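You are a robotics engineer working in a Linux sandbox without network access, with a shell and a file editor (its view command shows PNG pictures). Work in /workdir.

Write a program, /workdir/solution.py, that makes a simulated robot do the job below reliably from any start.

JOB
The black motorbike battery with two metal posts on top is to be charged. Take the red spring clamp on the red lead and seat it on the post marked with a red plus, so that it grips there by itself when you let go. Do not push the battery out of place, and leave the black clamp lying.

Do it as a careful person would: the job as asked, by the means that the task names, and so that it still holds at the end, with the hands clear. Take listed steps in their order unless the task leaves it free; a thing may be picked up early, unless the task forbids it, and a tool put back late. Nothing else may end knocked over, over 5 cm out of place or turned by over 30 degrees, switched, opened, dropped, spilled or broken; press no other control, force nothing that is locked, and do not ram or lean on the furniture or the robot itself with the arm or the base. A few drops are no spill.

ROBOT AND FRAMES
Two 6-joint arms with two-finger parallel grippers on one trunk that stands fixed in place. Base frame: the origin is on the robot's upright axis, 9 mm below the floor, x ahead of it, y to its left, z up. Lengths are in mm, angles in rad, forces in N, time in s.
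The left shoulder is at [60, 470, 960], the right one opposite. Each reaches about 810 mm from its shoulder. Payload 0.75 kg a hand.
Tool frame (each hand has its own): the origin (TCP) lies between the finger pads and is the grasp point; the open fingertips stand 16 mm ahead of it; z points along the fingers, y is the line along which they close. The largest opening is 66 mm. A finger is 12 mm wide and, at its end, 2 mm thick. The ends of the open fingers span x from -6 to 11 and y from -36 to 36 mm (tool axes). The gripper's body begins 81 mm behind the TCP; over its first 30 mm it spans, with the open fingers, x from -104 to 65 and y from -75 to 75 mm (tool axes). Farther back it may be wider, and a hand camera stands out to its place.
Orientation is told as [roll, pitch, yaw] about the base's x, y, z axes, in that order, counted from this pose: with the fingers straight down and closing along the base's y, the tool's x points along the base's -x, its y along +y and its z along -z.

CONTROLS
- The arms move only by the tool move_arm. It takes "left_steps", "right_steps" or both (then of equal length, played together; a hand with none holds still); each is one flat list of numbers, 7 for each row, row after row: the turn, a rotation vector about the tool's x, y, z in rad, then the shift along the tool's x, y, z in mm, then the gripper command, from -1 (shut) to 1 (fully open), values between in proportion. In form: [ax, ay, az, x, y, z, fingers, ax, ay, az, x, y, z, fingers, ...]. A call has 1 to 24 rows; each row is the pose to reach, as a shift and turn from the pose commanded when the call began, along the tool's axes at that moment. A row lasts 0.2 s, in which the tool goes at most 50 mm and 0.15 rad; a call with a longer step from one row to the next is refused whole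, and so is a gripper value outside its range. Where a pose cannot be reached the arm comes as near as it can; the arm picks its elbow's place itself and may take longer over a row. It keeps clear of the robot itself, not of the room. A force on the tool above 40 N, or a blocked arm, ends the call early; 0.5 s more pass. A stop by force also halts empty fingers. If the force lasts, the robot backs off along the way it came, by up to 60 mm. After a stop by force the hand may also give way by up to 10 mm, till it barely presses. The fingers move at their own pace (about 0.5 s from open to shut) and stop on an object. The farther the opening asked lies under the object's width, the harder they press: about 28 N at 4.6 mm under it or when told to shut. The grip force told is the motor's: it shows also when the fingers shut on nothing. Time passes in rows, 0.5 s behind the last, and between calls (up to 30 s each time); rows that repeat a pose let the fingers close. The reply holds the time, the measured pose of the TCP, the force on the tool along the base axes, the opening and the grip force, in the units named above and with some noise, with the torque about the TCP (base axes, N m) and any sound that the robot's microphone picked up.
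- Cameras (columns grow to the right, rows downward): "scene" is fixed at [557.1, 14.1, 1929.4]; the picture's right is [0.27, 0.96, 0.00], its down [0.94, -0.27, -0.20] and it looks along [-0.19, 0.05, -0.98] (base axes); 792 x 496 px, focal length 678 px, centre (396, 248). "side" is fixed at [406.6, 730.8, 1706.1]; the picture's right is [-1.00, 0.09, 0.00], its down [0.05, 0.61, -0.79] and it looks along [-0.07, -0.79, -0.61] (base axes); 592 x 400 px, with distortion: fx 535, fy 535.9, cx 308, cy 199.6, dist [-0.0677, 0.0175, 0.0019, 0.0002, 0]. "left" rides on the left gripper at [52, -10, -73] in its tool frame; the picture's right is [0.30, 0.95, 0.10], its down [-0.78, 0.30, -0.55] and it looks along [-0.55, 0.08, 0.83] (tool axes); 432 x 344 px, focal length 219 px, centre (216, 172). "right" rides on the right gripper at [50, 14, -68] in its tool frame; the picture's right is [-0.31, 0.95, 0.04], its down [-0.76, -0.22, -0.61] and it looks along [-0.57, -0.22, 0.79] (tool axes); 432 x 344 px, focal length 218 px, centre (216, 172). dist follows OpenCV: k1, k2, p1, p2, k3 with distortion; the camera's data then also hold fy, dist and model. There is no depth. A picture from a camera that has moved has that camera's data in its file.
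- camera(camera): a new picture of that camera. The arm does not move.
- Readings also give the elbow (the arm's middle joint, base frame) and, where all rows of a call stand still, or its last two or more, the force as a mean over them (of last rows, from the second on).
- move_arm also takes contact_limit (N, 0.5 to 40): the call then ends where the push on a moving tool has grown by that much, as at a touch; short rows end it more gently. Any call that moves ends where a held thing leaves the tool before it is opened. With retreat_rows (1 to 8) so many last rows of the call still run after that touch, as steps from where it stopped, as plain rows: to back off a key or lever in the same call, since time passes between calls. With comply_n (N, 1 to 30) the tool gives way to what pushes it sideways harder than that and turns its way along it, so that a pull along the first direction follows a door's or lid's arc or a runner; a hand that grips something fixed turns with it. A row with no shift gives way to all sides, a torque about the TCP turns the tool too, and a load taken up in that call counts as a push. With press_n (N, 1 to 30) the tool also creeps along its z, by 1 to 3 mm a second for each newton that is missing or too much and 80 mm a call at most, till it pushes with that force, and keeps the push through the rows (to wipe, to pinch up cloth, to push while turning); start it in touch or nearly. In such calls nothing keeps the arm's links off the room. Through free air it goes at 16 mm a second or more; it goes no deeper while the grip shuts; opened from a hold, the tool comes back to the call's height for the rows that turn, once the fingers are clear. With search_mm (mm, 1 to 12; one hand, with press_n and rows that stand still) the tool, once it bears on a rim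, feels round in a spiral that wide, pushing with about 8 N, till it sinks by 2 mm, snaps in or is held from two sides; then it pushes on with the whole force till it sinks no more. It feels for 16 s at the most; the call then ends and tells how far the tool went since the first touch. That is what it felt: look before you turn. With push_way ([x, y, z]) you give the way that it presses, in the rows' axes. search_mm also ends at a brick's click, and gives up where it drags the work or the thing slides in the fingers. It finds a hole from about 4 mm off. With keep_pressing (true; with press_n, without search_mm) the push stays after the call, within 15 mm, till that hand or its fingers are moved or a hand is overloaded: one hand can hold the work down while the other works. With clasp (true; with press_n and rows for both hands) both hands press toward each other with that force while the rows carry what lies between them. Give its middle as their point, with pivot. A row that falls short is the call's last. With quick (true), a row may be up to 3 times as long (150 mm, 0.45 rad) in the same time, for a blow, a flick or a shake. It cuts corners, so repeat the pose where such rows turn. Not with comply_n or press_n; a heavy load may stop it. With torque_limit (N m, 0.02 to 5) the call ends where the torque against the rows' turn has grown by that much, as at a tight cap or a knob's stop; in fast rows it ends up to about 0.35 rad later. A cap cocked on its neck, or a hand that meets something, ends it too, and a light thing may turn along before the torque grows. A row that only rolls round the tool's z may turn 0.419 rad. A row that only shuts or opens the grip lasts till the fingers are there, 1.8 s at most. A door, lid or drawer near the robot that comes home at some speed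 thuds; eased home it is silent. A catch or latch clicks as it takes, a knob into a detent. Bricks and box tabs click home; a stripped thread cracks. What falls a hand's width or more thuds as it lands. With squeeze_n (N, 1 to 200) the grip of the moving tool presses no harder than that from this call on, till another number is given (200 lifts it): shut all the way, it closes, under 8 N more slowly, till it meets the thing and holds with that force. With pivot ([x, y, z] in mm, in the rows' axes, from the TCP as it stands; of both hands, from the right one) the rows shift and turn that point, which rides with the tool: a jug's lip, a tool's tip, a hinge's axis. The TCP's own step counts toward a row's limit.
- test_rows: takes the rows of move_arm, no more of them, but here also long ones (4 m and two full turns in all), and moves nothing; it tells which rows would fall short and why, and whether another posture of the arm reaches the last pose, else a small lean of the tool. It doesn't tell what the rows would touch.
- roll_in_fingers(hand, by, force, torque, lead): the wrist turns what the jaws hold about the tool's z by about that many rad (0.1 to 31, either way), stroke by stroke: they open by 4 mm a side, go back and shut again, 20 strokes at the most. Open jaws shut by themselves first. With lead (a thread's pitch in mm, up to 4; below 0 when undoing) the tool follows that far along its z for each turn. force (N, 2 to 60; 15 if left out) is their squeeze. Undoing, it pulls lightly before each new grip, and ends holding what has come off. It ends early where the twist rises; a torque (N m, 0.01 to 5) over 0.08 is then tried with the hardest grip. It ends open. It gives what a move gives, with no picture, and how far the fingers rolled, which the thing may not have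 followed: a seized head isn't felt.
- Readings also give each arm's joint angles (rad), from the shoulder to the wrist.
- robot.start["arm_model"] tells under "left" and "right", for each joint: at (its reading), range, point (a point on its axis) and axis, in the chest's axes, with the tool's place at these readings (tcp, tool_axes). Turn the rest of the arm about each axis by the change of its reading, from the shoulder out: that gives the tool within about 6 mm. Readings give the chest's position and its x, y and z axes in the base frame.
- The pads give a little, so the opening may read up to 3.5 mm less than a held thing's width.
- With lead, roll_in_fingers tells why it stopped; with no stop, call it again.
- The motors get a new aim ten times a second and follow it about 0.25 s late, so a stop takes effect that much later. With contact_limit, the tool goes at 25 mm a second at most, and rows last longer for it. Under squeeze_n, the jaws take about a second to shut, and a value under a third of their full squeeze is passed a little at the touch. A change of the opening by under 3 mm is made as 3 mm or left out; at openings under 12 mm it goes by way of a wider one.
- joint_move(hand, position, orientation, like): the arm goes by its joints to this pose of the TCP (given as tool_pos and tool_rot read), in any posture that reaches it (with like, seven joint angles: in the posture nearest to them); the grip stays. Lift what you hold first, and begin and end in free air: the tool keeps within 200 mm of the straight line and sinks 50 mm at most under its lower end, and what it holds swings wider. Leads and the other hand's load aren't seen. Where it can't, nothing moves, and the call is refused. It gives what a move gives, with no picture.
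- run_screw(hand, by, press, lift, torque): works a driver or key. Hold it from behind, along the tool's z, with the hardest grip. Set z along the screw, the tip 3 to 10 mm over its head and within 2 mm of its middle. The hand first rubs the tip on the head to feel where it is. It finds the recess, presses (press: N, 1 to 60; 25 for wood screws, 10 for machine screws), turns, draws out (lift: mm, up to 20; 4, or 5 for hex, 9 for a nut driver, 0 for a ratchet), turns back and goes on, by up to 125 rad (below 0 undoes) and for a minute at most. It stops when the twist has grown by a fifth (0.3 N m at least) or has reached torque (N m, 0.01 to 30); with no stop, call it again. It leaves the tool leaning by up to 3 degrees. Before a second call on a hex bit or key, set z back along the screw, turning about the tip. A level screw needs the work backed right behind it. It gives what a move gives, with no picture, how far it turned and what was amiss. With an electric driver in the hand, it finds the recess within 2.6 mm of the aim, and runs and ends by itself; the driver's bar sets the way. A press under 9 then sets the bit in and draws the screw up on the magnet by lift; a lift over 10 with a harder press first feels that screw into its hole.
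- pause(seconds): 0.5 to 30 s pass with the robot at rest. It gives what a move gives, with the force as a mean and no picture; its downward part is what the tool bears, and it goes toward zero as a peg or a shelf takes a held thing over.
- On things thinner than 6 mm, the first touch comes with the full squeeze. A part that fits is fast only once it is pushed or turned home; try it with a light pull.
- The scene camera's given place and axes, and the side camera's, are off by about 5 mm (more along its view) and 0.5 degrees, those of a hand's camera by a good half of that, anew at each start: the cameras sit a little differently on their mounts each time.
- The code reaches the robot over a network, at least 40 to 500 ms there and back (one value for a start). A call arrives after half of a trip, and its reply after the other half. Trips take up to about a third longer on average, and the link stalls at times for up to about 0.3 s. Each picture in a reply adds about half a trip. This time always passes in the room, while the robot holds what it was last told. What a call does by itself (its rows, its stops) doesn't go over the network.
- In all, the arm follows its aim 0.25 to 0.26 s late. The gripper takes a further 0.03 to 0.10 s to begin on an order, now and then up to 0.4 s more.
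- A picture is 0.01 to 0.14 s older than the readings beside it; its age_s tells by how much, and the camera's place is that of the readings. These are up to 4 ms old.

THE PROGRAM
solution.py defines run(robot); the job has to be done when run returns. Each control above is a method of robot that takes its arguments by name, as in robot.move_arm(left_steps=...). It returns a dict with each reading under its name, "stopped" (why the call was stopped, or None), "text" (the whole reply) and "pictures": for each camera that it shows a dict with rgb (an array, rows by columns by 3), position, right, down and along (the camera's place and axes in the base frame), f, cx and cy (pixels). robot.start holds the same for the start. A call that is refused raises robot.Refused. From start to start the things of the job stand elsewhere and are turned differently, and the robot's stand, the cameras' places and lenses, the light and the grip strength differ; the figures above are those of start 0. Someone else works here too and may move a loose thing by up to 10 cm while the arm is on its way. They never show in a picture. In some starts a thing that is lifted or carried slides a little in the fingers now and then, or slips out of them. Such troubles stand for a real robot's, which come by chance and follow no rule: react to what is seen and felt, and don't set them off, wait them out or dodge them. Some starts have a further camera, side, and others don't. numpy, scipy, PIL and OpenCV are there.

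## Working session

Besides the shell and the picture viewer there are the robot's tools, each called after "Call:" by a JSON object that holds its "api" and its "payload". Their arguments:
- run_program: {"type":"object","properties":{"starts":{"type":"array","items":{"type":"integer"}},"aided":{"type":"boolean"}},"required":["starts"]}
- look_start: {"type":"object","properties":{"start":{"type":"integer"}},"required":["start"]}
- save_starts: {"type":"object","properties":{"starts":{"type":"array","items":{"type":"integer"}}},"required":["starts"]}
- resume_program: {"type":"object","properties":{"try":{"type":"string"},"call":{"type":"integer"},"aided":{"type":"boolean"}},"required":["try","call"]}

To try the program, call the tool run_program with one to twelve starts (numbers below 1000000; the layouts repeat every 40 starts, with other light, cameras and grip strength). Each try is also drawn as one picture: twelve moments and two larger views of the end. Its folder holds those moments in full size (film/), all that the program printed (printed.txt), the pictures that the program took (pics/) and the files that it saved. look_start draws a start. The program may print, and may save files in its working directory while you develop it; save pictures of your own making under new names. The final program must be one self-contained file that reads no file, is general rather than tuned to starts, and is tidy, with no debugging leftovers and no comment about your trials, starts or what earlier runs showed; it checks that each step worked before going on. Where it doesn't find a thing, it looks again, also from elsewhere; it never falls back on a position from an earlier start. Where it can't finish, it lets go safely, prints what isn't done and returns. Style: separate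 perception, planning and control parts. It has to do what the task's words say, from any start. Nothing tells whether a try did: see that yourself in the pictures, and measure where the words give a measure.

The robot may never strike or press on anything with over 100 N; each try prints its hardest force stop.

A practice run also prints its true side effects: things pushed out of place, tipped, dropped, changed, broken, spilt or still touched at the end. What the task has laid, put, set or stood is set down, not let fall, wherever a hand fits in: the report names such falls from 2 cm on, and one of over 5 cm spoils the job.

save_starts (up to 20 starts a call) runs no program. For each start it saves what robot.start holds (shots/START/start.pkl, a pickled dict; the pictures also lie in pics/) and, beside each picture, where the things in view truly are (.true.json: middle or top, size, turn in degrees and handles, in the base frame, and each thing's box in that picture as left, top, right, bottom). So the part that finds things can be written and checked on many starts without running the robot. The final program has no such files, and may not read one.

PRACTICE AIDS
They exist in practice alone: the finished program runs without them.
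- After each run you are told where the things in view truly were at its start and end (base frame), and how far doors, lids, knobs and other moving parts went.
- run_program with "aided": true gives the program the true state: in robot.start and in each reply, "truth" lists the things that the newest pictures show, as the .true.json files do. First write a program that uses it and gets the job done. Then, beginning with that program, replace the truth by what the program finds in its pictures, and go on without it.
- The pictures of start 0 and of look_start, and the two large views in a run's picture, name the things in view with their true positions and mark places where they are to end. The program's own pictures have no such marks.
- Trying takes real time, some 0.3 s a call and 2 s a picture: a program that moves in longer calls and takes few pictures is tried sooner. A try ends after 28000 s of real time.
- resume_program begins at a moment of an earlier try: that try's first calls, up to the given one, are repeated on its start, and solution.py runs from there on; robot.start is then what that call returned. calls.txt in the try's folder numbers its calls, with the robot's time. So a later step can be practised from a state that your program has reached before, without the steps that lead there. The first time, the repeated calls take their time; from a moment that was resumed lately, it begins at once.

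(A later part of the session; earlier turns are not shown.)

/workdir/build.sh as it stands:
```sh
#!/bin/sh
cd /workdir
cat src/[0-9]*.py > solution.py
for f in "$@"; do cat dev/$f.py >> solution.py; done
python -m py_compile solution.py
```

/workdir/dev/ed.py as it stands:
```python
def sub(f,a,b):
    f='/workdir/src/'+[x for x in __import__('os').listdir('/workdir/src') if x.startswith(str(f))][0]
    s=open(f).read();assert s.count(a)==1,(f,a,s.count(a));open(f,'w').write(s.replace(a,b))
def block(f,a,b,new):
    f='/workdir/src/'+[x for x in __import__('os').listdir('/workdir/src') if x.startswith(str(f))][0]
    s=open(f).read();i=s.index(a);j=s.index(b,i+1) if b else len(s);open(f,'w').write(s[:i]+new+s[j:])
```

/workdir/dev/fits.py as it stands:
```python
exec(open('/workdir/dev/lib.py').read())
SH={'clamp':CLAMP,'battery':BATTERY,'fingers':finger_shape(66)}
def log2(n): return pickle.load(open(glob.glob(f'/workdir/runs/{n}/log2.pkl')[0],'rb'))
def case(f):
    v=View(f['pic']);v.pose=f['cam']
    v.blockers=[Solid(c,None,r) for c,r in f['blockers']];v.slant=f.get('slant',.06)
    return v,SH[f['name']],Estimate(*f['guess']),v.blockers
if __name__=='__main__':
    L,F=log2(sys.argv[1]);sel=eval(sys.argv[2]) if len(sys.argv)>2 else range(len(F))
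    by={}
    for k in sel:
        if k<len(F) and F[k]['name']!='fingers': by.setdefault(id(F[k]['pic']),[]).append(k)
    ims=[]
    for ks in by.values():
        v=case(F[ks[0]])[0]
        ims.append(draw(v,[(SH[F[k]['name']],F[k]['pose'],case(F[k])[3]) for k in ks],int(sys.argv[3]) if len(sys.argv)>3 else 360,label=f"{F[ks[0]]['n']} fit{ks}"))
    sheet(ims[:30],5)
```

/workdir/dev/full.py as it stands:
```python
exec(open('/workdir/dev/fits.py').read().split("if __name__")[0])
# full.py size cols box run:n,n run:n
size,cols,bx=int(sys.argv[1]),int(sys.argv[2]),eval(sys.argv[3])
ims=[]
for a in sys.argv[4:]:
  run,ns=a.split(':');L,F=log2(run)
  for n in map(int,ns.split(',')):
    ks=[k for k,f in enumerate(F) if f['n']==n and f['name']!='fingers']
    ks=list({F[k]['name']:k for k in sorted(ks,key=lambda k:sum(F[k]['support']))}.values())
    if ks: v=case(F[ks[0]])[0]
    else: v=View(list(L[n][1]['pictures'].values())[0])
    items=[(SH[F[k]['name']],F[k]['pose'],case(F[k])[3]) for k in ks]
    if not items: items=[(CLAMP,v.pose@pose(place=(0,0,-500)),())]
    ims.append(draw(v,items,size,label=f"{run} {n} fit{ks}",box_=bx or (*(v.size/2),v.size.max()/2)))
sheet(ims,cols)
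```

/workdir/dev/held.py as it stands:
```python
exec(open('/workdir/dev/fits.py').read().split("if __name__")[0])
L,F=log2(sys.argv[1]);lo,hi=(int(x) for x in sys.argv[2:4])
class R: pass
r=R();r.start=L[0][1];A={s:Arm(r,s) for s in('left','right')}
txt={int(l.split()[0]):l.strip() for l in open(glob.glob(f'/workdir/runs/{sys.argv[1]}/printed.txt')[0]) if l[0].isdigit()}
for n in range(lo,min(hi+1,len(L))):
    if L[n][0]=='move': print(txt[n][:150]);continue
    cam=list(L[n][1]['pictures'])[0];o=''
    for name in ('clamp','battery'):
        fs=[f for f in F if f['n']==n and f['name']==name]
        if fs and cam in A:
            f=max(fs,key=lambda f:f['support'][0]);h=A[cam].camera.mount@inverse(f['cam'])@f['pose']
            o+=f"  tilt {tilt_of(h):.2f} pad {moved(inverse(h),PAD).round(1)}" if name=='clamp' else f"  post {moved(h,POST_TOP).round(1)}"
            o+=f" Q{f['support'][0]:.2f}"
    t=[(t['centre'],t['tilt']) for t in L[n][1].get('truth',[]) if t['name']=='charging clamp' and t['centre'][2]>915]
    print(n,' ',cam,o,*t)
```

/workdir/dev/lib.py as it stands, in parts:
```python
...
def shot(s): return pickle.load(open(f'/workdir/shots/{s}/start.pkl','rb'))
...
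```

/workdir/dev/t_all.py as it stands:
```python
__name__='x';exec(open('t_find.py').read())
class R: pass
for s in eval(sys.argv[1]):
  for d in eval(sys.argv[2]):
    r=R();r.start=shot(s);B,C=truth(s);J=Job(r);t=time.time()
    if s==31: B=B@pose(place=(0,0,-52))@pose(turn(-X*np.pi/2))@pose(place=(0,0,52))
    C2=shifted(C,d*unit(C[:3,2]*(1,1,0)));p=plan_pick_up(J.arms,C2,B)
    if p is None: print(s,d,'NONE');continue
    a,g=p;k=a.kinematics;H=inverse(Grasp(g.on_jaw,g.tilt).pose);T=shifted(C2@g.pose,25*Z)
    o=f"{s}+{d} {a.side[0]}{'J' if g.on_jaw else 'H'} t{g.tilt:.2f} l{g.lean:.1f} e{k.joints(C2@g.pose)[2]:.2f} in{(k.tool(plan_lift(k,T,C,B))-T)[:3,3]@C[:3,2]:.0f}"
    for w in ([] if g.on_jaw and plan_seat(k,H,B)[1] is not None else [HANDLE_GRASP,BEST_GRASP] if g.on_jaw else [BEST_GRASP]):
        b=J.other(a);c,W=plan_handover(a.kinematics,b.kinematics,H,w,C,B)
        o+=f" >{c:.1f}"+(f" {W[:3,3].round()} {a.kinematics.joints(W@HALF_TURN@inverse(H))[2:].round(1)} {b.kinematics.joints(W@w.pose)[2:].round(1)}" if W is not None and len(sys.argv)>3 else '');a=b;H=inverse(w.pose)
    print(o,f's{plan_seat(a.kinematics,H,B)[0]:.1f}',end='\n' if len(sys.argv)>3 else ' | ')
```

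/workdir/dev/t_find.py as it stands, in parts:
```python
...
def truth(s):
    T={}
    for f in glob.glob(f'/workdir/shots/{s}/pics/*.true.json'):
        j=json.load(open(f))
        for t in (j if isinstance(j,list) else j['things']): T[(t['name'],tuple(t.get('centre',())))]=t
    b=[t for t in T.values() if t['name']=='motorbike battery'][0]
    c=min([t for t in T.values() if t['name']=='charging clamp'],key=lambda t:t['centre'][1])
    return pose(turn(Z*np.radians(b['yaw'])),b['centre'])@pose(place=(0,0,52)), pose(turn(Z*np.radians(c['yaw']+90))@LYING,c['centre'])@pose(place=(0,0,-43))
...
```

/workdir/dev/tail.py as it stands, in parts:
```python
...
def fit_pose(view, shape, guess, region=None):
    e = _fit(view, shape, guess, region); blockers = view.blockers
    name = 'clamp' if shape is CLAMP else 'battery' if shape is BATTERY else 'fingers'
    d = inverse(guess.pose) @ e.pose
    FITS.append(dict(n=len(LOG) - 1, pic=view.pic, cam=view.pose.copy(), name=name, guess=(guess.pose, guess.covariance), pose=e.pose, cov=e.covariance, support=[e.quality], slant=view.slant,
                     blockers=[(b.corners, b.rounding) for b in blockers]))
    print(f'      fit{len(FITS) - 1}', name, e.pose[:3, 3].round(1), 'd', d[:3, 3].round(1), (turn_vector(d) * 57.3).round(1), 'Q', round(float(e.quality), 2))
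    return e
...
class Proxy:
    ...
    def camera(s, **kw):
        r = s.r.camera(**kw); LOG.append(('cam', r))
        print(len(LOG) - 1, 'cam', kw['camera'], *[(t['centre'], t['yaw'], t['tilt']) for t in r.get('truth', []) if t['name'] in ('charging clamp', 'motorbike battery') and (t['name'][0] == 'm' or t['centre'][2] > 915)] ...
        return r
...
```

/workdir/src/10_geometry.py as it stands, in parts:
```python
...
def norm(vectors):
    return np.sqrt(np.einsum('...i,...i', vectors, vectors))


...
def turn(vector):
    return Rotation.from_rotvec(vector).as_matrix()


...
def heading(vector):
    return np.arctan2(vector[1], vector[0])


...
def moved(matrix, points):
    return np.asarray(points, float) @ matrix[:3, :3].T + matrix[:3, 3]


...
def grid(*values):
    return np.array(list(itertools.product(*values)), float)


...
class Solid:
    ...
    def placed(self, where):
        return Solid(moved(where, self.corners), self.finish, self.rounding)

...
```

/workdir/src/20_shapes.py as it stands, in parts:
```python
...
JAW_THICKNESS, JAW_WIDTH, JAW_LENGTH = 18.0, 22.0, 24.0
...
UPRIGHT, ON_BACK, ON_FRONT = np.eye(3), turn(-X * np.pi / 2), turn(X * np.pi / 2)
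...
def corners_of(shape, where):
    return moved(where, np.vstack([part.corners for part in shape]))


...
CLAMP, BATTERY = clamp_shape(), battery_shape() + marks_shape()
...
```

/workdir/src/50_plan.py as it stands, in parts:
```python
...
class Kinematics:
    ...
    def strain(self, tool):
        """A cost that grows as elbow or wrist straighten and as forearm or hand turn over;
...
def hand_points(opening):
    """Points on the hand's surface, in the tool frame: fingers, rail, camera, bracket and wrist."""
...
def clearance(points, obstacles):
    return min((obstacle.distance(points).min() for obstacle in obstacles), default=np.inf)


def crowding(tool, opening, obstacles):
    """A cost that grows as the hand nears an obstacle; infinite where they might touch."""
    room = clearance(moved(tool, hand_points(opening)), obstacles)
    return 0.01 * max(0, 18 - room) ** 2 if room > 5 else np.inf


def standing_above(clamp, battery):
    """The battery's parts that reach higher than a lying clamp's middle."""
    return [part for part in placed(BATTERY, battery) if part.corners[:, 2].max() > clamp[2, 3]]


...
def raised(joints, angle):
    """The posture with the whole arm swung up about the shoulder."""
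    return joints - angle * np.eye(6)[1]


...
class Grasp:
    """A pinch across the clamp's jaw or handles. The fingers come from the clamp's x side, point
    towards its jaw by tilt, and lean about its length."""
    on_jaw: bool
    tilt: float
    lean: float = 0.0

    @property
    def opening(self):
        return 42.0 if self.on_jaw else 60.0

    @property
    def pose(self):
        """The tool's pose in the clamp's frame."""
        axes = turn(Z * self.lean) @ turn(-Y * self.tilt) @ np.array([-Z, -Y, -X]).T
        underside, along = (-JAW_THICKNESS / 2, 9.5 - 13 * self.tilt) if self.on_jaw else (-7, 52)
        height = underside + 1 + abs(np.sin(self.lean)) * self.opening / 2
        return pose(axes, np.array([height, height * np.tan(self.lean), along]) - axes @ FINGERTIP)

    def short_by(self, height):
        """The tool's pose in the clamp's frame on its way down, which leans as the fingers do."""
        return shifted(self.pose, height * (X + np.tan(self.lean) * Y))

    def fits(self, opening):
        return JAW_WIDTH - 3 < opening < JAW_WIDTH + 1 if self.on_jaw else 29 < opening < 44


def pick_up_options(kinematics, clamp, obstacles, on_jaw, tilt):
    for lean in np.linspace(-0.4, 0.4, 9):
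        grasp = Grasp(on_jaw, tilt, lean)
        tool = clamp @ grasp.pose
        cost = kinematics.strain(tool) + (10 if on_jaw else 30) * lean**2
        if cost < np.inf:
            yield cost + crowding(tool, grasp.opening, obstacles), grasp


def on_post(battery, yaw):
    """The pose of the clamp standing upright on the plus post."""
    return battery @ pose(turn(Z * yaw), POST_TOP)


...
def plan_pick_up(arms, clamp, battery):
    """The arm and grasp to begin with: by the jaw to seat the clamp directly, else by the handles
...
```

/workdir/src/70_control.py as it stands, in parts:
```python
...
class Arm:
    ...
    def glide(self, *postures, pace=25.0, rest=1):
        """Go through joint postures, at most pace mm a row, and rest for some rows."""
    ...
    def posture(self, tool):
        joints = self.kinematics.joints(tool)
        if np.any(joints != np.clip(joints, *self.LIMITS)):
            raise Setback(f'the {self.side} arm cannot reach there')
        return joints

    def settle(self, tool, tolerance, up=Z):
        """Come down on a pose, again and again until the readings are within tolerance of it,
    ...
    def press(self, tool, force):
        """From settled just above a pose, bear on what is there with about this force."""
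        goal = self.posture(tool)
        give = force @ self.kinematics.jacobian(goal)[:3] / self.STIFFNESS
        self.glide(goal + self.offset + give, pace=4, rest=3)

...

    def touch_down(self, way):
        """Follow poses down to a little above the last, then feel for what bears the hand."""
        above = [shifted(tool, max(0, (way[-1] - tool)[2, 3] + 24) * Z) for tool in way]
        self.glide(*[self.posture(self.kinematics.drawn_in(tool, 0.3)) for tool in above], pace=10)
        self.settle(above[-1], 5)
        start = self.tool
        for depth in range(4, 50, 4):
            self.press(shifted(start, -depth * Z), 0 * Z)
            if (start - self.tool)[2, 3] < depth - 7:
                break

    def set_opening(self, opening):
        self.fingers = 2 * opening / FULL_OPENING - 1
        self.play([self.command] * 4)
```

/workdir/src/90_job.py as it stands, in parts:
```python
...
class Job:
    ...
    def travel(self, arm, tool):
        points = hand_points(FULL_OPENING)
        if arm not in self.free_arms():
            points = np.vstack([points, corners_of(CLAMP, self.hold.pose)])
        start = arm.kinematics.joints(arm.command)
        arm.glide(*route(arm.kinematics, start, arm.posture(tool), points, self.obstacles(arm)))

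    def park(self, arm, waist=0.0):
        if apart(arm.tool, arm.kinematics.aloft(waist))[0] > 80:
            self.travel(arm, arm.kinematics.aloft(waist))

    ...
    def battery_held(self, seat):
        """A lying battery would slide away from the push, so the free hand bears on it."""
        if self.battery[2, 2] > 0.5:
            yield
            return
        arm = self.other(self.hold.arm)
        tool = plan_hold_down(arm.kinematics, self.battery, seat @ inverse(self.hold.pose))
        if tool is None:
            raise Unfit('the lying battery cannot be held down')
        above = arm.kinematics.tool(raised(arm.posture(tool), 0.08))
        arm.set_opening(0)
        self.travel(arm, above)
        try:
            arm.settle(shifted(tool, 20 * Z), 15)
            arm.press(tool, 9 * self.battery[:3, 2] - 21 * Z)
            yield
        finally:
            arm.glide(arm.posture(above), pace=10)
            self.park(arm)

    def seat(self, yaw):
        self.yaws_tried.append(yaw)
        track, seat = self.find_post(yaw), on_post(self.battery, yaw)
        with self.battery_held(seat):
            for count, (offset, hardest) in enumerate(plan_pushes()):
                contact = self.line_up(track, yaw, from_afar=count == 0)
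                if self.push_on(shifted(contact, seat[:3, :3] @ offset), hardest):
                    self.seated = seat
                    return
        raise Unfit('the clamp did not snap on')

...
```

Call:
{"api": "run_program", "payload": {"starts": [71,111,151], "aided": true}}

```text
start 71: the program ran to its end; ended at 164 s after 64 calls; force stops 2, the hardest at 40 N; side effects: none; picture: runs/048_start71/film.png
truly, at the start (base frame, mm): charging clamp middle [389.0, 149.0, 888.0], turned -80.0 degrees; motorbike battery middle [403.0, 43.0, 924.0], turned 91.0 degrees; charging clamp middle [383.0, 257.0, 888.0], turned -87.0 degrees; battery pack middle [441.0, -241.0, 907.0], turned -83.0 degrees; black charging lead middle [500.0, 337.0, 884.0]; red charging lead middle [572.0, 105.0, 884.0]; battery pack middle [566.0, -243.0, 907.0], turned -78.0 degrees; charger mode dial middle [667.0, 116.0, 966.0], turned to 0.0 degrees (shut 0.0, open 90.0); battery charger switch middle [663.0, 189.0, 938.0], turned to 0.0 degrees (shut 0.0, open 90.0)
truly, at the end (base frame, mm): charging clamp middle [412.0, 205.0, 892.0], turned -49.0 degrees; motorbike battery middle [401.0, 42.0, 924.0], turned 91.0 degrees; charging clamp middle [383.0, 257.0, 888.0], turned -87.0 degrees; red charging lead middle [527.0, 174.0, 885.0]; black charging lead middle [500.0, 338.0, 884.0]; battery charger switch middle [663.0, 189.0, 938.0], turned to 0.0 degrees (shut 0.0, open 90.0); charger mode dial middle [667.0, 116.0, 966.0], turned to 0.0 degrees (shut 0.0, open 90.0); electrics bench first drawer middle [561.0, 97.0, 762.0], slid to 0.0 (shut 0.0, open 440.0); electrics bench second drawer middle [559.0, 97.0, 656.0], slid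 to 0.0 (shut 0.0, open 440.0); clean spark plug middle [466.0, -511.0, 890.0], turned 14.0 degrees
truly, parts that move: charger mode dial turns from 0 (shut) to 90 (open) degrees: 0 at the start, 0 to 0 on the way, 0 at the end; battery charger switch turns from 0 (shut) to 90 (open) degrees: 0 at the start, 0 to 0 on the way, 0 at the end; electrics bench first drawer slides from 0 (shut) to 440 (open) mm: 0 at the start, 0 to 0 on the way, 0 at the end; electrics bench second drawer slides from 0 (shut) to 440 (open) mm: 0 at the start, 0 to 0 on the way, 0 at the end; electrics bench third drawer slides from 0 (shut) to 440 (open) mm: 56 at the start, 56 to 56 on the way, 56 at the end; tool pack charger switch turns from 0 (shut) to 90 (open) degrees: 0 at the start, 0 to 0 on the way, 0 at the end; spark plug tester switch turns from 0 (shut) to 90 (open) degrees: 0 at the start, 0 to 0 on the way, 0 at the end; spark plug tester hood turns from 0 (shut) to 100 (open) degrees: -0 at the start, -0 to -0 on the way, -0 at the end

start 111: the program ran to its end; ended at 152 s after 63 calls; force stops 2, the hardest at 40 N; side effects: none; picture: runs/048_start111/film.png
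truly, at the start (base frame, mm): charging clamp middle [389.0, 149.0, 888.0], turned -80.0 degrees; motorbike battery middle [403.0, 43.0, 924.0], turned 91.0 degrees; charging clamp middle [383.0, 257.0, 888.0], turned -87.0 degrees; clean spark plug middle [466.0, -511.0, 890.0], turned 14.0 degrees; black charging lead middle [500.0, 337.0, 884.0]; sooty spark plug middle [542.0, -527.0, 890.0], turned -33.0 degrees; battery pack middle [441.0, -241.0, 907.0], turned -83.0 degrees; red charging lead middle [572.0, 105.0, 884.0]; battery charger switch middle [663.0, 189.0, 938.0], turned to 0.0 degrees (shut 0.0, open 90.0); charger mode dial middle [667.0, 116.0, 966.0], turned to 0.0 degrees (shut 0.0, open 90.0); battery pack middle [566.0, -243.0, 907.0], turned -78.0 degrees
truly, at the end (base frame, mm): charging clamp middle [413.0, 209.0, 892.0], turned -51.0 degrees; motorbike battery middle [401.0, 42.0, 924.0], turned 91.0 degrees; charging clamp middle [383.0, 257.0, 888.0], turned -87.0 degrees; red charging lead middle [525.0, 178.0, 885.0]; black charging lead middle [500.0, 338.0, 884.0]; battery charger switch middle [663.0, 189.0, 938.0], turned to 0.0 degrees (shut 0.0, open 90.0); charger mode dial middle [667.0, 116.0, 966.0], turned to 0.0 degrees (shut 0.0, open 90.0); electrics bench first drawer middle [561.0, 97.0, 762.0], slid to 0.0 (shut 0.0, open 440.0); electrics bench second drawer middle [559.0, 97.0, 656.0], slid to 0.0 (shut 0.0, open 440.0); clean spark plug middle [466.0, -511.0, 890.0], turned 14.0 degrees; electrics bench third drawer middle [501.0, 94.0, 540.0], slid to 56.0 (shut 0.0, open 440.0)
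truly, parts that move: battery charger switch turns from 0 (shut) to 90 (open) degrees: 0 at the start, 0 to 0 on the way, 0 at the end; charger mode dial turns from 0 (shut) to 90 (open) degrees: 0 at the start, 0 to 0 on the way, 0 at the end; electrics bench first drawer slides from 0 (shut) to 440 (open) mm: 0 at the start, 0 to 0 on the way, 0 at the end; electrics bench second drawer slides from 0 (shut) to 440 (open) mm: 0 at the start, 0 to 0 on the way, 0 at the end; electrics bench third drawer slides from 0 (shut) to 440 (open) mm: 56 at the start, 56 to 56 on the way, 56 at the end; tool pack charger switch turns from 0 (shut) to 90 (open) degrees: 0 at the start, 0 to 0 on the way, 0 at the end; spark plug tester switch turns from 0 (shut) to 90 (open) degrees: 0 at the start, 0 to 0 on the way, 0 at the end; spark plug tester hood turns from 0 (shut) to 100 (open) degrees: -0 at the start, -0 to -0 on the way, -0 at the end

start 151: the program ran to its end; ended at 15 s after 7 calls; force stops 0; side effects: none; picture: runs/048_start151/film.png
truly, at the start (base frame, mm): charging clamp middle [389.0, 149.0, 888.0], turned -80.0 degrees; motorbike battery middle [403.0, 43.0, 924.0], turned 91.0 degrees; charging clamp middle [383.0, 257.0, 888.0], turned -87.0 degrees; clean spark plug middle [466.0, -511.0, 890.0], turned 14.0 degrees; sooty spark plug middle [542.0, -527.0, 890.0], turned -33.0 degrees; battery pack middle [441.0, -241.0, 907.0], turned -83.0 degrees; black charging lead middle [500.0, 337.0, 884.0]; red charging lead middle [572.0, 105.0, 884.0]; battery pack middle [566.0, -243.0, 907.0], turned -78.0 degrees; charger mode dial middle [667.0, 116.0, 966.0], turned to 0.0 degrees (shut 0.0, open 90.0)
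truly, at the end (base frame, mm): charging clamp middle [389.0, 149.0, 888.0], turned -80.0 degrees; motorbike battery middle [403.0, 43.0, 924.0], turned 91.0 degrees; clean spark plug middle [466.0, -511.0, 890.0], turned 14.0 degrees; sooty spark plug middle [542.0, -527.0, 890.0], turned -33.0 degrees; battery pack middle [441.0, -241.0, 907.0], turned -83.0 degrees; charging clamp middle [383.0, 257.0, 888.0], turned -87.0 degrees; black charging lead middle [500.0, 337.0, 884.0]; battery pack middle [566.0, -243.0, 907.0], turned -78.0 degrees
truly, parts that move: charger mode dial turns from 0 (shut) to 90 (open) degrees: 0 at the start, 0 to 0 on the way, 0 at the end
```

```bash
cd /workdir; for d in $(ls -d runs/* | tail -3); do echo $d; grep -E "battery_held>(press|settle)|Setback|push_on>press|stopped|TOUCH|grips" $d/printed.txt | sed 's/e,w [^F]*//; s/gap.*  / /' | cut -c1-125 | head -24; done
```

```text
runs/048_start111
28 r battery_held>settle 59.5 [441.6, 87.5, 993.7] F [3.9, 6.3, 7.5]  
29 r battery_held>press 63.3 [441.8, 86.8, 986.5] F [-18.3, -22.5, -7.1] gap 0.0 stopped in row 16 (right hand): the force on
Setback: the right arm: stopped in row 16 (right hand): the force on the tool passed its limit at 40 N (the readings are from
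44 r battery_held>settle 99.9 [441.6, 88.8, 1008.0] F [1.0, 3.4, 6.2]  
45 r battery_held>press 104.7 [441.1, 88.8, 982.5] F [14.0, 18.8, 8.9] gap 0.0 stopped in row 21 (right hand): the force on t
Setback: the right arm: stopped in row 21 (right hand): the force on the tool passed its limit at 40 N (the readings are from
runs/048_start151
Setback: neither hand can reach the clamp.
Setback: neither hand can reach the clamp.
runs/048_start71
27 r battery_held>settle 66.3 [437.1, 80.7, 1015.5] F [3.6, 4.4, 7.6]  
28 r battery_held>press 71.5 [432.4, 81.3, 984.6] F [-6.9, -8.8, -3.3] gap 0.0 stopped in row 23 (right hand): the force on t
Setback: the right arm: stopped in row 23 (right hand): the force on the tool passed its limit at 40 N (the readings are from
43 r battery_held>settle 109.0 [438.0, 79.8, 1007.3] F [3.4, 5.8, 7.5]  
44 r battery_held>press 113.7 [434.3, 81.4, 987.0] F [-4.5, -4.5, -1.4] gap 0.0 stopped in row 20 (right hand): the force on 
Setback: the right arm: stopped in row 20 (right hand): the force on the tool passed its limit at 40 N (the readings are from
```

```bash
cd /workdir/dev && export OMP_NUM_THREADS=1 OPENBLAS_NUM_THREADS=1; cat > t_gap.py <<'E'
__name__='x';exec(open('t_find.py').read())
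o=[]
for s in range(40):
    B,C=truth(s)
    if s==31: B=B@pose(place=(0,0,-52))@pose(ON_BACK)@pose(place=(0,0,52))
    g=clearance(corners_of(CLAMP,C),placed(BATTERY,B));j=clearance(corners_of(CLAMP[:1],C),placed(BATTERY,B))
    m=moved(B,-52*Z);c=moved(C,43*Z)
    o.append((g,f"{s}: gap {g:.0f} jaw {j:.0f} d {norm((m-c)[:2]):.0f} B({m[0]:.0f},{m[1]:.0f},{heading(B[:3,0])*57.3:.0f}) C({c[0]:.0f},{c[1]:.0f},{heading(C[:3,2])*57.3:.0f})"))
print('\n'.join(' | '.join(x[1] for x in sorted(o)[i:i+2]) for i in range(0,40,2)))
E
python t_gap.py
```

```text
31: gap 13 jaw 13 d 107 B(403,43,91) C(389,149,10) | 13: gap 24 jaw 62 d 143 B(442,-81,158) C(357,34,-1)
26: gap 26 jaw 34 d 116 B(493,-32,158) C(447,74,-6) | 28: gap 34 jaw 39 d 126 B(417,110,-91) C(453,231,-7)
6: gap 37 jaw 53 d 138 B(450,26,115) C(440,164,2) | 17: gap 39 jaw 43 d 121 B(396,-13,-9) C(344,96,-1)
36: gap 41 jaw 72 d 121 B(485,-542,156) C(509,-423,-43) | 8: gap 47 jaw 74 d 159 B(425,15,96) C(344,152,6)
5: gap 51 jaw 90 d 174 B(480,56,-18) C(377,196,-1) | 20: gap 52 jaw 100 d 142 B(464,-17,-135) C(389,103,5)
18: gap 53 jaw 82 d 164 B(521,-50,-66) C(498,112,0) | 39: gap 54 jaw 95 d 169 B(514,-28,118) C(423,114,-3)
16: gap 56 jaw 101 d 180 B(470,38,87) C(356,177,6) | 33: gap 60 jaw 85 d 159 B(451,-92,37) C(454,67,2)
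21: gap 63 jaw 81 d 169 B(399,-16,120) C(383,152,-1) | 32: gap 69 jaw 105 d 157 B(440,-120,21) C(433,37,-4)
10: gap 71 jaw 86 d 171 B(498,-66,-87) C(509,105,0) | 2: gap 73 jaw 92 d 153 B(487,5,-174) C(419,142,0)
4: gap 74 jaw 99 d 154 B(454,-42,-164) C(455,112,4) | 15: gap 76 jaw 100 d 180 B(483,25,-17) C(406,188,-4)
0: gap 83 jaw 140 d 195 B(497,-129,55) C(410,46,-3) | 22: gap 83 jaw 133 d 172 B(499,-80,-138) C(404,63,0)
24: gap 88 jaw 108 d 197 B(497,-88,94) C(432,98,-4) | 27: gap 90 jaw 90 d 157 B(403,-51,163) C(416,105,-4)
35: gap 94 jaw 114 d 206 B(548,-81,-79) C(450,100,4) | 38: gap 101 jaw 120 d 203 B(391,-47,96) C(376,155,-1)
37: gap 103 jaw 158 d 235 B(496,-60,-32) C(346,121,6) | 34: gap 109 jaw 134 d 217 B(492,-78,160) C(409,123,0)
19: gap 112 jaw 145 d 236 B(592,-558,-68) C(630,-325,-44) | 30: gap 112 jaw 126 d 209 B(626,-195,162) C(562,4,-5)
12: gap 121 jaw 161 d 234 B(450,-139,118) C(350,73,-1) | 11: gap 122 jaw 135 d 229 B(457,-133,-125) C(466,96,0)
29: gap 126 jaw 158 d 252 B(514,-673,-64) C(532,-422,-39) | 9: gap 127 jaw 170 d 212 B(518,60,34) C(381,222,0)
1: gap 128 jaw 168 d 255 B(476,-595,-77) C(524,-345,-38) | 25: gap 146 jaw 163 d 216 B(396,-598,-43) C(527,-426,-48)
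14: gap 152 jaw 154 d 243 B(407,-71,163) C(361,168,6) | 3: gap 154 jaw 187 d 274 B(475,-102,159) C(335,133,3)
7: gap 161 jaw 174 d 231 B(376,-63,-2) C(345,166,-3) | 23: gap 199 jaw 221 d 275 B(591,-104,-172) C(514,160,-3)
```

```bash
cd /workdir && export OMP_NUM_THREADS=1 OPENBLAS_NUM_THREADS=1; python - <<'E'
exec(open('dev/ed.py').read())
sub(50,'''    towards its jaw by tilt, and lean about its length."""''','''    towards its jaw by tilt, lean about its length, and when open clear it by a margin."""''')
sub(50,"    lean: float = 0.0\n","    lean: float = 0.0\n    margin: float = 10.0\n")
sub(50,"return 42.0 if self.on_jaw else 60.0","return (JAW_WIDTH if self.on_jaw else 40.0) + 2 * self.margin")
block(50,"def pick_up_options(","def on_post(",'''def pick_up_options(kinematics, clamp, obstacles, on_jaw, tilt):
    """Grasps with their costs; a narrow margin and the steepest lean are for tight places."""
    for lean, margin in grid(np.linspace(-0.5, 0.5, 11), (10, 6)):
        grasp = Grasp(on_jaw, tilt, lean, margin)
        tool = clamp @ grasp.pose
        cost = (kinematics.strain(tool) + (10 if on_jaw else 30) * lean**2
                + 8 * (abs(lean) > 0.45) + 0.6 * (margin < 10))
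        if cost < np.inf:
            yield cost + crowding(tool, grasp.opening, obstacles), grasp


''')
block(90,"        above = arm.kinematics.tool(raised(","    def seat(",'''        high, low = (arm.kinematics.tool(raised(arm.posture(tool), by)) for by in (0.08, 0.03))
        arm.set_opening(0)
        self.travel(arm, high)
        try:
            arm.settle(low, 15)
            arm.press(tool, 8 * self.battery[:3, 2] - 19 * Z)
            yield
        finally:
            arm.glide(arm.posture(high), pace=10)
            self.park(arm)

''')
E
./build.sh tail one touch; cd dev;  python t_all.py "range(40)" "[0]" v > /tmp/after & cat > t_tight.py <<'E'
__name__='x';exec(open('t_find.py').read())
class R: pass
r=R();r.start=shot(4);B0,C=truth(4);J=Job(r)
for yaw,half in ((0,44.5),(np.pi/2,75.7)):
  for dx in (0,40,80):
    o=f'{yaw:.1f} {dx}: '
    for g in (8,13,18,23,28,35):
      B=pose(turn(Z*(yaw+heading(C[:3,2]))),(*(C[:2,3]+(dx,-11-g-half)),B0[2,3]));t=time.time();p=plan_pick_up(J.arms,C,B)
      o+=f'g{g} '+('NONE' if p is None else f"{p[0].side[0]}{'HJ'[p[1].on_jaw]} t{p[1].tilt:.2f} l{p[1].lean:.1f} m{p[1].margin:.0f}")+' | '
    print(o,round(time.time()-t,1))
E
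python t_tight.py; wait; diff /tmp/before /tmp/after
```

```text
0.0 0: g8 lJ t0.08 l-0.5 m6 | g13 lJ t0.08 l-0.4 m10 | g18 lJ t0.08 l-0.4 m10 | g23 lJ t0.08 l-0.4 m10 | g28 lJ t0.08 l-0.4 m10 | g35 lJ t0.23 l-0.4 m10 |  0.4
0.0 40: g8 lJ t0.00 l-0.4 m6 | g13 lJ t0.08 l-0.4 m10 | g18 lJ t0.08 l-0.4 m10 | g23 lJ t0.08 l-0.4 m10 | g28 lJ t0.23 l-0.4 m10 | g35 lJ t0.23 l-0.4 m10 |  0.4
0.0 80: g8 lJ t0.08 l-0.4 m10 | g13 lJ t0.08 l-0.4 m10 | g18 lJ t0.08 l-0.4 m10 | g23 lJ t0.15 l-0.4 m10 | g28 lJ t0.23 l-0.4 m10 | g35 lJ t0.23 l-0.4 m10 |  0.4
1.6 0: g8 lJ t0.15 l-0.5 m6 | g13 lJ t0.23 l-0.4 m10 | g18 lJ t0.38 l-0.4 m10 | g23 lJ t0.38 l-0.4 m10 | g28 lJ t0.38 l-0.4 m10 | g35 lJ t0.23 l-0.4 m10 |  0.5
1.6 40: g8 lJ t0.00 l-0.4 m6 | g13 lJ t0.00 l-0.4 m10 | g18 lJ t0.00 l-0.4 m10 | g23 lJ t0.00 l-0.4 m10 | g28 lJ t0.08 l-0.4 m10 | g35 lJ t0.23 l-0.4 m10 |  0.5
1.6 80: g8 lJ t0.00 l-0.4 m10 | g13 lJ t0.00 l-0.4 m10 | g18 lJ t0.00 l-0.4 m10 | g23 lJ t0.08 l-0.4 m10 | g28 lJ t0.15 l-0.4 m10 | g35 lJ t0.23 l-0.4 m10 |  0.5
32c32
< 31+0 lJ t0.30 l-0.4 e1.50 in-19 s0.2
---
> 31+0 lJ t0.38 l-0.3 e1.38 in-18 s0.2
```

Call:
{"api": "run_program", "payload": {"starts": [71,111,151], "aided": true}}

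```text
start 71: the program ran to its end; ended at 74 s after 34 calls; force stops 0; side effects: none; picture: runs/049_start71/film.png
truly, at the start (base frame, mm): charging clamp middle [389.0, 149.0, 888.0], turned -80.0 degrees; motorbike battery middle [403.0, 43.0, 924.0], turned 91.0 degrees; charging clamp middle [383.0, 257.0, 888.0], turned -87.0 degrees; battery pack middle [441.0, -241.0, 907.0], turned -83.0 degrees; black charging lead middle [500.0, 337.0, 884.0]; red charging lead middle [572.0, 105.0, 884.0]; battery pack middle [566.0, -243.0, 907.0], turned -78.0 degrees; charger mode dial middle [667.0, 116.0, 966.0], turned to 0.0 degrees (shut 0.0, open 90.0); battery charger switch middle [663.0, 189.0, 938.0], turned to 0.0 degrees (shut 0.0, open 90.0)
truly, at the end (base frame, mm): charging clamp middle [379.0, 135.0, 888.0], turned -81.0 degrees; motorbike battery middle [402.0, 42.0, 924.0], turned 91.0 degrees; clean spark plug middle [466.0, -511.0, 890.0], turned 14.0 degrees; charging clamp middle [383.0, 257.0, 888.0], turned -87.0 degrees; black charging lead middle [500.0, 337.0, 884.0]; sooty spark plug middle [542.0, -527.0, 890.0], turned -33.0 degrees; battery pack middle [441.0, -241.0, 907.0], turned -83.0 degrees
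truly, parts that move: charger mode dial turns from 0 (shut) to 90 (open) degrees: 0 at the start, 0 to 0 on the way, 0 at the end; battery charger switch turns from 0 (shut) to 90 (open) degrees: 0 at the start, 0 to 0 on the way, 0 at the end; electrics bench first drawer slides from 0 (shut) to 440 (open) mm: 0 at the start, 0 to 0 on the way, 0 at the end; electrics bench second drawer slides from 0 (shut) to 440 (open) mm: 0 at the start, 0 to 0 on the way, 0 at the end; electrics bench third drawer slides from 0 (shut) to 440 (open) mm: 56 at the start, 56 to 56 on the way, 56 at the end; tool pack charger switch turns from 0 (shut) to 90 (open) degrees: 0 at the start, 0 to 0 on the way, 0 at the end

start 111: the program ran to its end; ended at 153 s after 67 calls; force stops 1, the hardest at 40 N; side effects: none; picture: runs/049_start111/film.png
truly, at the start (base frame, mm): charging clamp middle [389.0, 149.0, 888.0], turned -80.0 degrees; motorbike battery middle [403.0, 43.0, 924.0], turned 91.0 degrees; charging clamp middle [383.0, 257.0, 888.0], turned -87.0 degrees; clean spark plug middle [466.0, -511.0, 890.0], turned 14.0 degrees; black charging lead middle [500.0, 337.0, 884.0]; sooty spark plug middle [542.0, -527.0, 890.0], turned -33.0 degrees; battery pack middle [441.0, -241.0, 907.0], turned -83.0 degrees; red charging lead middle [572.0, 105.0, 884.0]; battery charger switch middle [663.0, 189.0, 938.0], turned to 0.0 degrees (shut 0.0, open 90.0); charger mode dial middle [667.0, 116.0, 966.0], turned to 0.0 degrees (shut 0.0, open 90.0); battery pack middle [566.0, -243.0, 907.0], turned -78.0 degrees
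truly, at the end (base frame, mm): charging clamp middle [290.0, 95.0, 924.0], turned 91.0 degrees; motorbike battery middle [402.0, 43.0, 924.0], turned 91.0 degrees; clean spark plug middle [466.0, -511.0, 890.0], turned 14.0 degrees; charging clamp middle [383.0, 257.0, 888.0], turned -87.0 degrees; black charging lead middle [500.0, 337.0, 884.0]; sooty spark plug middle [542.0, -527.0, 890.0], turned -33.0 degrees; battery pack middle [441.0, -241.0, 907.0], turned -83.0 degrees
truly, parts that move: battery charger switch turns from 0 (shut) to 90 (open) degrees: 0 at the start, 0 to 0 on the way, 0 at the end; charger mode dial turns from 0 (shut) to 90 (open) degrees: 0 at the start, 0 to 0 on the way, 0 at the end; electrics bench first drawer slides from 0 (shut) to 440 (open) mm: 0 at the start, 0 to 0 on the way, 0 at the end; electrics bench second drawer slides from 0 (shut) to 440 (open) mm: 0 at the start, 0 to 0 on the way, 0 at the end; electrics bench third drawer slides from 0 (shut) to 440 (open) mm: 56 at the start, 56 to 56 on the way, 56 at the end; tool pack charger switch turns from 0 (shut) to 90 (open) degrees: 0 at the start, 0 to 0 on the way, 0 at the end; spark plug tester switch turns from 0 (shut) to 90 (open) degrees: 0 at the start, 0 to 0 on the way, 0 at the end; spark plug tester hood turns from 0 (shut) to 100 (open) degrees: -0 at the start, -0 to -0 on the way, -0 at the end

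start 151: the program ran to its end; ended at 14 s after 7 calls; force stops 0; side effects: none; picture: runs/049_start151/film.png
truly, at the start (base frame, mm): charging clamp middle [389.0, 149.0, 888.0], turned -80.0 degrees; motorbike battery middle [403.0, 43.0, 924.0], turned 91.0 degrees; charging clamp middle [383.0, 257.0, 888.0], turned -87.0 degrees; clean spark plug middle [466.0, -511.0, 890.0], turned 14.0 degrees; sooty spark plug middle [542.0, -527.0, 890.0], turned -33.0 degrees; battery pack middle [441.0, -241.0, 907.0], turned -83.0 degrees; black charging lead middle [500.0, 337.0, 884.0]; red charging lead middle [572.0, 105.0, 884.0]; battery pack middle [566.0, -243.0, 907.0], turned -78.0 degrees; charger mode dial middle [667.0, 116.0, 966.0], turned to 0.0 degrees (shut 0.0, open 90.0)
truly, at the end (base frame, mm): charging clamp middle [389.0, 149.0, 888.0], turned -80.0 degrees; motorbike battery middle [403.0, 43.0, 924.0], turned 91.0 degrees; clean spark plug middle [466.0, -511.0, 890.0], turned 14.0 degrees; sooty spark plug middle [542.0, -527.0, 890.0], turned -33.0 degrees; battery pack middle [441.0, -241.0, 907.0], turned -83.0 degrees; charging clamp middle [383.0, 257.0, 888.0], turned -87.0 degrees; black charging lead middle [500.0, 337.0, 884.0]; battery pack middle [566.0, -243.0, 907.0], turned -78.0 degrees
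truly, parts that move: charger mode dial turns from 0 (shut) to 90 (open) degrees: 0 at the start, 0 to 0 on the way, 0 at the end
```

```bash
cd /workdir; for d in $(ls -d runs/* | tail -3); do echo $d; grep -E "battery_held>(press|settle)|Setback|push_on>press|stopped|TOUCH|grips" $d/printed.txt | sed 's/e,w [^F]*//; s/gap.*  / /' | cut -c1-125 | head -24; done; head -14 runs/049_start151/printed.txt | cut -c1-130
```

```text
runs/049_start111
28 r battery_held>settle 58.1 [440.9, 87.4, 995.6] F [5.0, 6.0, 6.7]  
29 r battery_held>press 63.0 [441.8, 87.1, 983.5] F [5.5, 5.9, 2.0] gap 0.0 stopped in row 22 (right hand): the force on the 
Setback: the right arm: stopped in row 22 (right hand): the force on the tool passed its limit at 40 N (the readings are from
44 r battery_held>settle 99.0 [441.9, 84.7, 1006.1] F [2.3, 4.0, 5.9]  
45 r battery_held>press 104.5 [425.3, 93.5, 981.3] F [-0.6, -0.8, 29.3]  
46 r battery_held>press 106.7 [421.8, 94.6, 981.3] F [-5.55, -6.61, 32.49]  
TOUCH l true [0.2 0. ] drift [-0.8  0.2  0.3] tilts 90,90 yaws 91.0,91.0 at [402.0, 43.0, 924.0]
58 l push_on>press 123.0 [314.8, 93.4, 934.5] F [-15.98, 9.44, 3.28]  snap
59 l push_on>press 125.0 [314.6, 93.4, 934.6] F [-6.58, 11.3, 0.69]  
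The red clamp grips the plus post.
runs/049_start151
Setback: neither hand can reach the clamp.
Setback: neither hand can reach the clamp.
runs/049_start71
28 l pick_up>lift 61.6 [354.0, 144.1, 1029.0] F [-1.1, 1.6, -1.6] gap 0.0 stopped in row 6 (left hand): the held thing left t
Setback: the left arm: stopped in row 6 (left hand): the held thing left the tool; the commanded pose is now the measured one
Setback: neither hand can reach the clamp.
      fit0 fingers [ 258.6  140.2 1155.1] d [-1.4  4.9  1.9] [-0.6  0.2  0.2] Q 0.87
      fit1 fingers [ 301.4 -469.  1152.4] d [-1.2  0.4  5. ] [ 0.3 -0.3 -0.1] Q 0.96
1 l park>travel 5.1 [321.8, 471.8, 1207.9] e,w 1.36 1.663 F [10.26, -1.04, 13.11] gap 65.9  
2 cam scene ([403.0, 43.0, 924.0], 91.0, 90)
      fit2 battery [ 426.1    0.4 1003.5] d [-23.8   0.4   2.5] [4.4 2.5 0.8] Q 0.21
      fit3 fingers [386.1  24.5 916.2] d [-63.8   8.3  24.5] [ 0.7 -2.   2.2] Q 0.25
      fit4 fingers [345.1  40.9 922.9] d [-1.6  1.6  2.3] [-0.  -0.4  0.8] Q 0.94
3 cam scene ([403.0, 43.0, 924.0], 91.0, 90)
      fit5 clamp [386.9  43.7 888.4] d [ -0.3  -2.4 -18.7] [ 0.2 -0.2  0.4] Q 0.21
      fit6 clamp [337.2 161.6 859.4] d [-28.2  -7.8  -1.4] [-0.2 -0.7 -0.1] Q 0.51
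      fit7 clamp [392.5 137.6 912.3] d [25.5 -1.9  6.9] [ 0.3 -0.3  0.3] Q 0.45
      fit8 clamp [392.8 -25.3 882.5] d [-4.8 -0.3  1.3] [-0.3  0.1  0.2] Q 0.44
      fit9 clamp [391.4  26.4 972.8] d [ -4.6  14.9 -13.8] [ 0.3 -0.3 -0.1] Q 0.2
      fit10 clamp [349.7 126.5 973.4] d [-2.8 -0.1  1.8] [ 0.  -1.3 -0.3] Q 0.42
```

```bash
cd /workdir; export OMP_NUM_THREADS=1 OPENBLAS_NUM_THREADS=1; sed -i "s/'battery' if shape is BATTERY else 'fingers'/'battery' if shape is BATTERY else 'label' if shape is LABEL_SIDE else 'fingers'/" dev/tail.py; sed -i "s/'battery':BATTERY,/'battery':BATTERY,'label':LABEL_SIDE,/" dev/fits.py; sed -n 15,22p runs/049_start151/printed.txt | cut -c1-130; python dev/held.py 049_start71 8 28 | cut -c1-120; python dev/full.py 420 3 None 049_start151:3,4 049_start71:12,14,24,27
```

```text
      fit11 clamp [396.8 122.  968.1] d [-8.3  1.3 -0.1] [ 0.5 -0.8 -0.3] Q 0.4
      fit12 clamp [455.9 124.9 949.8] d [-26.3   8.4   3.8] [-0.1 -0.5 -1.2] Q 0.42
4 cam side ([403.0, 43.0, 924.0], 91.0, 90)
      fit13 clamp [393.1  95.4 833.5] d [-54.7 -54.   -8.7] [-1.3  0.7  3.9] Q 0.41
      fit14 clamp [346.4 129.4 881.9] d [-5.4 -0.4  1.3] [-3.3  1.7  0.3] Q 0.82
      fit15 clamp [455.  117.5 869.2] d [-18.2 -13.8   0. ] [-0.1 -0.6 -1.4] Q 0.47
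      fit16 clamp [432.2 106.9 897.6] d [10.9  3.2  9.4] [0.5 1.7 0.4] Q 0.22
Setback: neither hand can reach the clamp.
8 l pick_up>take_hold>set_opening 23.5 [360.6, 201.9, 1045.8] e,w 1.25 1.616 F [-8.86, 6.03, -2.63] gap 34.1
9 l take_hold>settle 26.6 [360.6, 160.7, 979.4] e,w 1.42 1.292 F [2.8, -0.5, 6.2] gap 34.1
10   left   tilt 0.30 pad [ 83.4 -17.6  11.1] Q0.82
11 l take_hold>settle 29.3 [359.9, 149.3, 927.4] e,w 1.49 1.157 F [3.5, -0.5, 6.4] gap 34.1
12   left   tilt 0.30 pad [30.7 -7.1  7.9] Q0.79
13 l take_hold>settle 32.1 [362.6, 142.3, 906.8] e,w 1.5 1.103 F [4.5, 1.0, 14.0] gap 34.4
14   left   tilt 0.30 pad [10.6  0.   9.6] Q0.74
15 l take_hold>settle 35.2 [361.9, 141.8, 906.7] e,w 1.51 1.086 F [-3.3, 5.6, 8.2] gap 34.1
16 l take_hold>settle 37.9 [362.6, 143.3, 906.5] e,w 1.5 1.096 F [4.0, 3.5, 17.5] gap 34.1
17 l take_hold>settle 40.8 [362.3, 140.4, 908.2] e,w 1.51 1.084 F [2.6, 1.3, 8.4] gap 33.5
18 l take_hold>settle 43.5 [361.7, 141.4, 906.8] e,w 1.5 1.091 F [9.1, -2.2, 14.7] gap 34.1
19   left   tilt 0.30 pad [10.8 -0.1  8.4] Q0.75
20 l take_hold>settle 46.9 [363.4, 140.2, 909.7] e,w 1.51 1.08 F [3.0, 1.0, 8.1] gap 33.5
21 l take_hold>settle 49.6 [362.1, 141.2, 906.6] e,w 1.5 1.093 F [7.0, 0.4, 17.1] gap 34.1
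22 l take_hold>settle 52.5 [363.0, 139.9, 910.4] e,w 1.51 1.08 F [4.4, 0.5, 8.7] gap 33.5
23 l take_hold>settle 55.2 [361.5, 140.1, 906.9] e,w 1.51 1.084 F [3.6, -1.0, 11.6] gap 34.1
24   left   tilt 0.30 pad [10.7  0.4  7.5] Q0.76
25 l pick_up>take_hold>set_opening 57.4 [360.8, 139.6, 906.7] e,w 1.51 1.08 F [5.76, -1.11, 11.17] gap 20.8
26 l pick_up>lift 58.9 [356.1, 142.1, 911.0] e,w 1.49 1.133 F [-4.9, 3.9, -7.5] gap 20.8
27   left   tilt 0.32 pad [4.5 0.2 6.8] Q0.82
28 l pick_up>lift 61.6 [354.0, 144.1, 1029.0] e,w 1.49 1.141 F [-1.1, 1.6, -1.6] gap 0.0 stopped in row 6 (left hand): t
```

View /tmp/a.png

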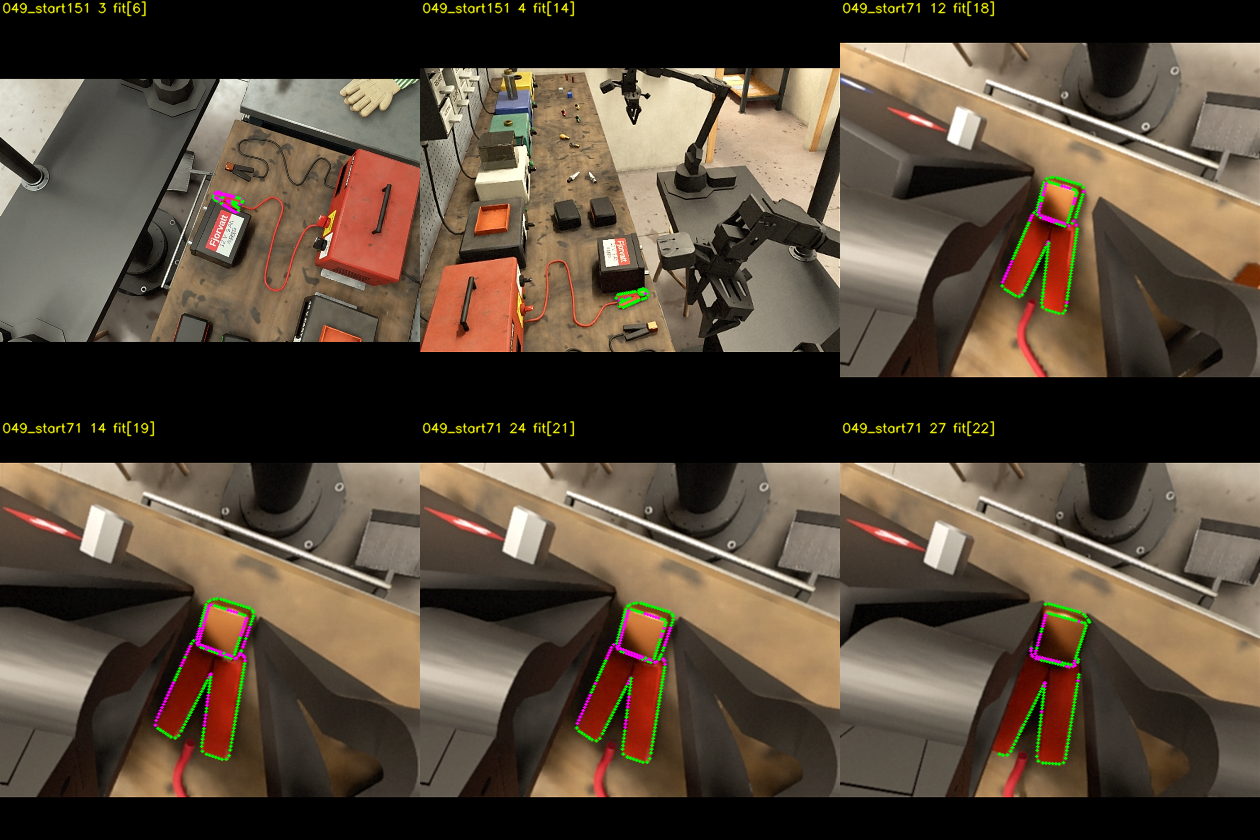

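```bash
cd /workdir && export OMP_NUM_THREADS=1 OPENBLAS_NUM_THREADS=1; python - <<'E'
exec(open('dev/ed.py').read())
block(50,"def crowding(","def standing_above(",'''def crowding(tool, opening, obstacles, brushing=np.inf):
    """A cost that grows as the hand nears an obstacle, and leaps where it might brush one."""
    room = clearance(moved(tool, hand_points(opening)), obstacles)
    return 0.01 * max(0, 18 - room) ** 2 + (0 if room > 5 else brushing if room > -15 else np.inf)


''')
sub(50,"crowding(tool, grasp.opening, obstacles), grasp","crowding(tool, grasp.opening, obstacles, brushing=12), grasp")
sub(50,"+ 8 * (abs(lean) > 0.45) + 0.6 * (margin < 10))","+ 14 * (abs(lean) > 0.45) + 0.6 * (margin < 10))")
sub(90,"""            arm.press(tool, 8 * self.battery[:3, 2] - 19 * Z)
""","""            arm.bear_down(32)
""")
sub(70,"    def touch_down(",'''    def bear_down(self, force):
        """Sink onto what lies just under the hand, and lean on it until this force is read."""
        self.offset = np.zeros(6)
        for share in (0.55, 0.75, 1.0):
            self.press(self.tool, -share * force * Z)

    def touch_down(''')
E
cat > dev/shove.py <<'E'

_push_on = Job.push_on
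def push_on(job, contact, hardest):
    ok = _push_on(job, contact, hardest); arm = job.hold.arm
    if ok:
        for f in (10, 14, 18, 22, 25, 0): arm.press(contact, -f * job.battery[:3, 2]); arm.robot.camera(camera='scene')
    return ok
Job.push_on = push_on
E
./build.sh tail touch shove
```

```text
(no output)
```

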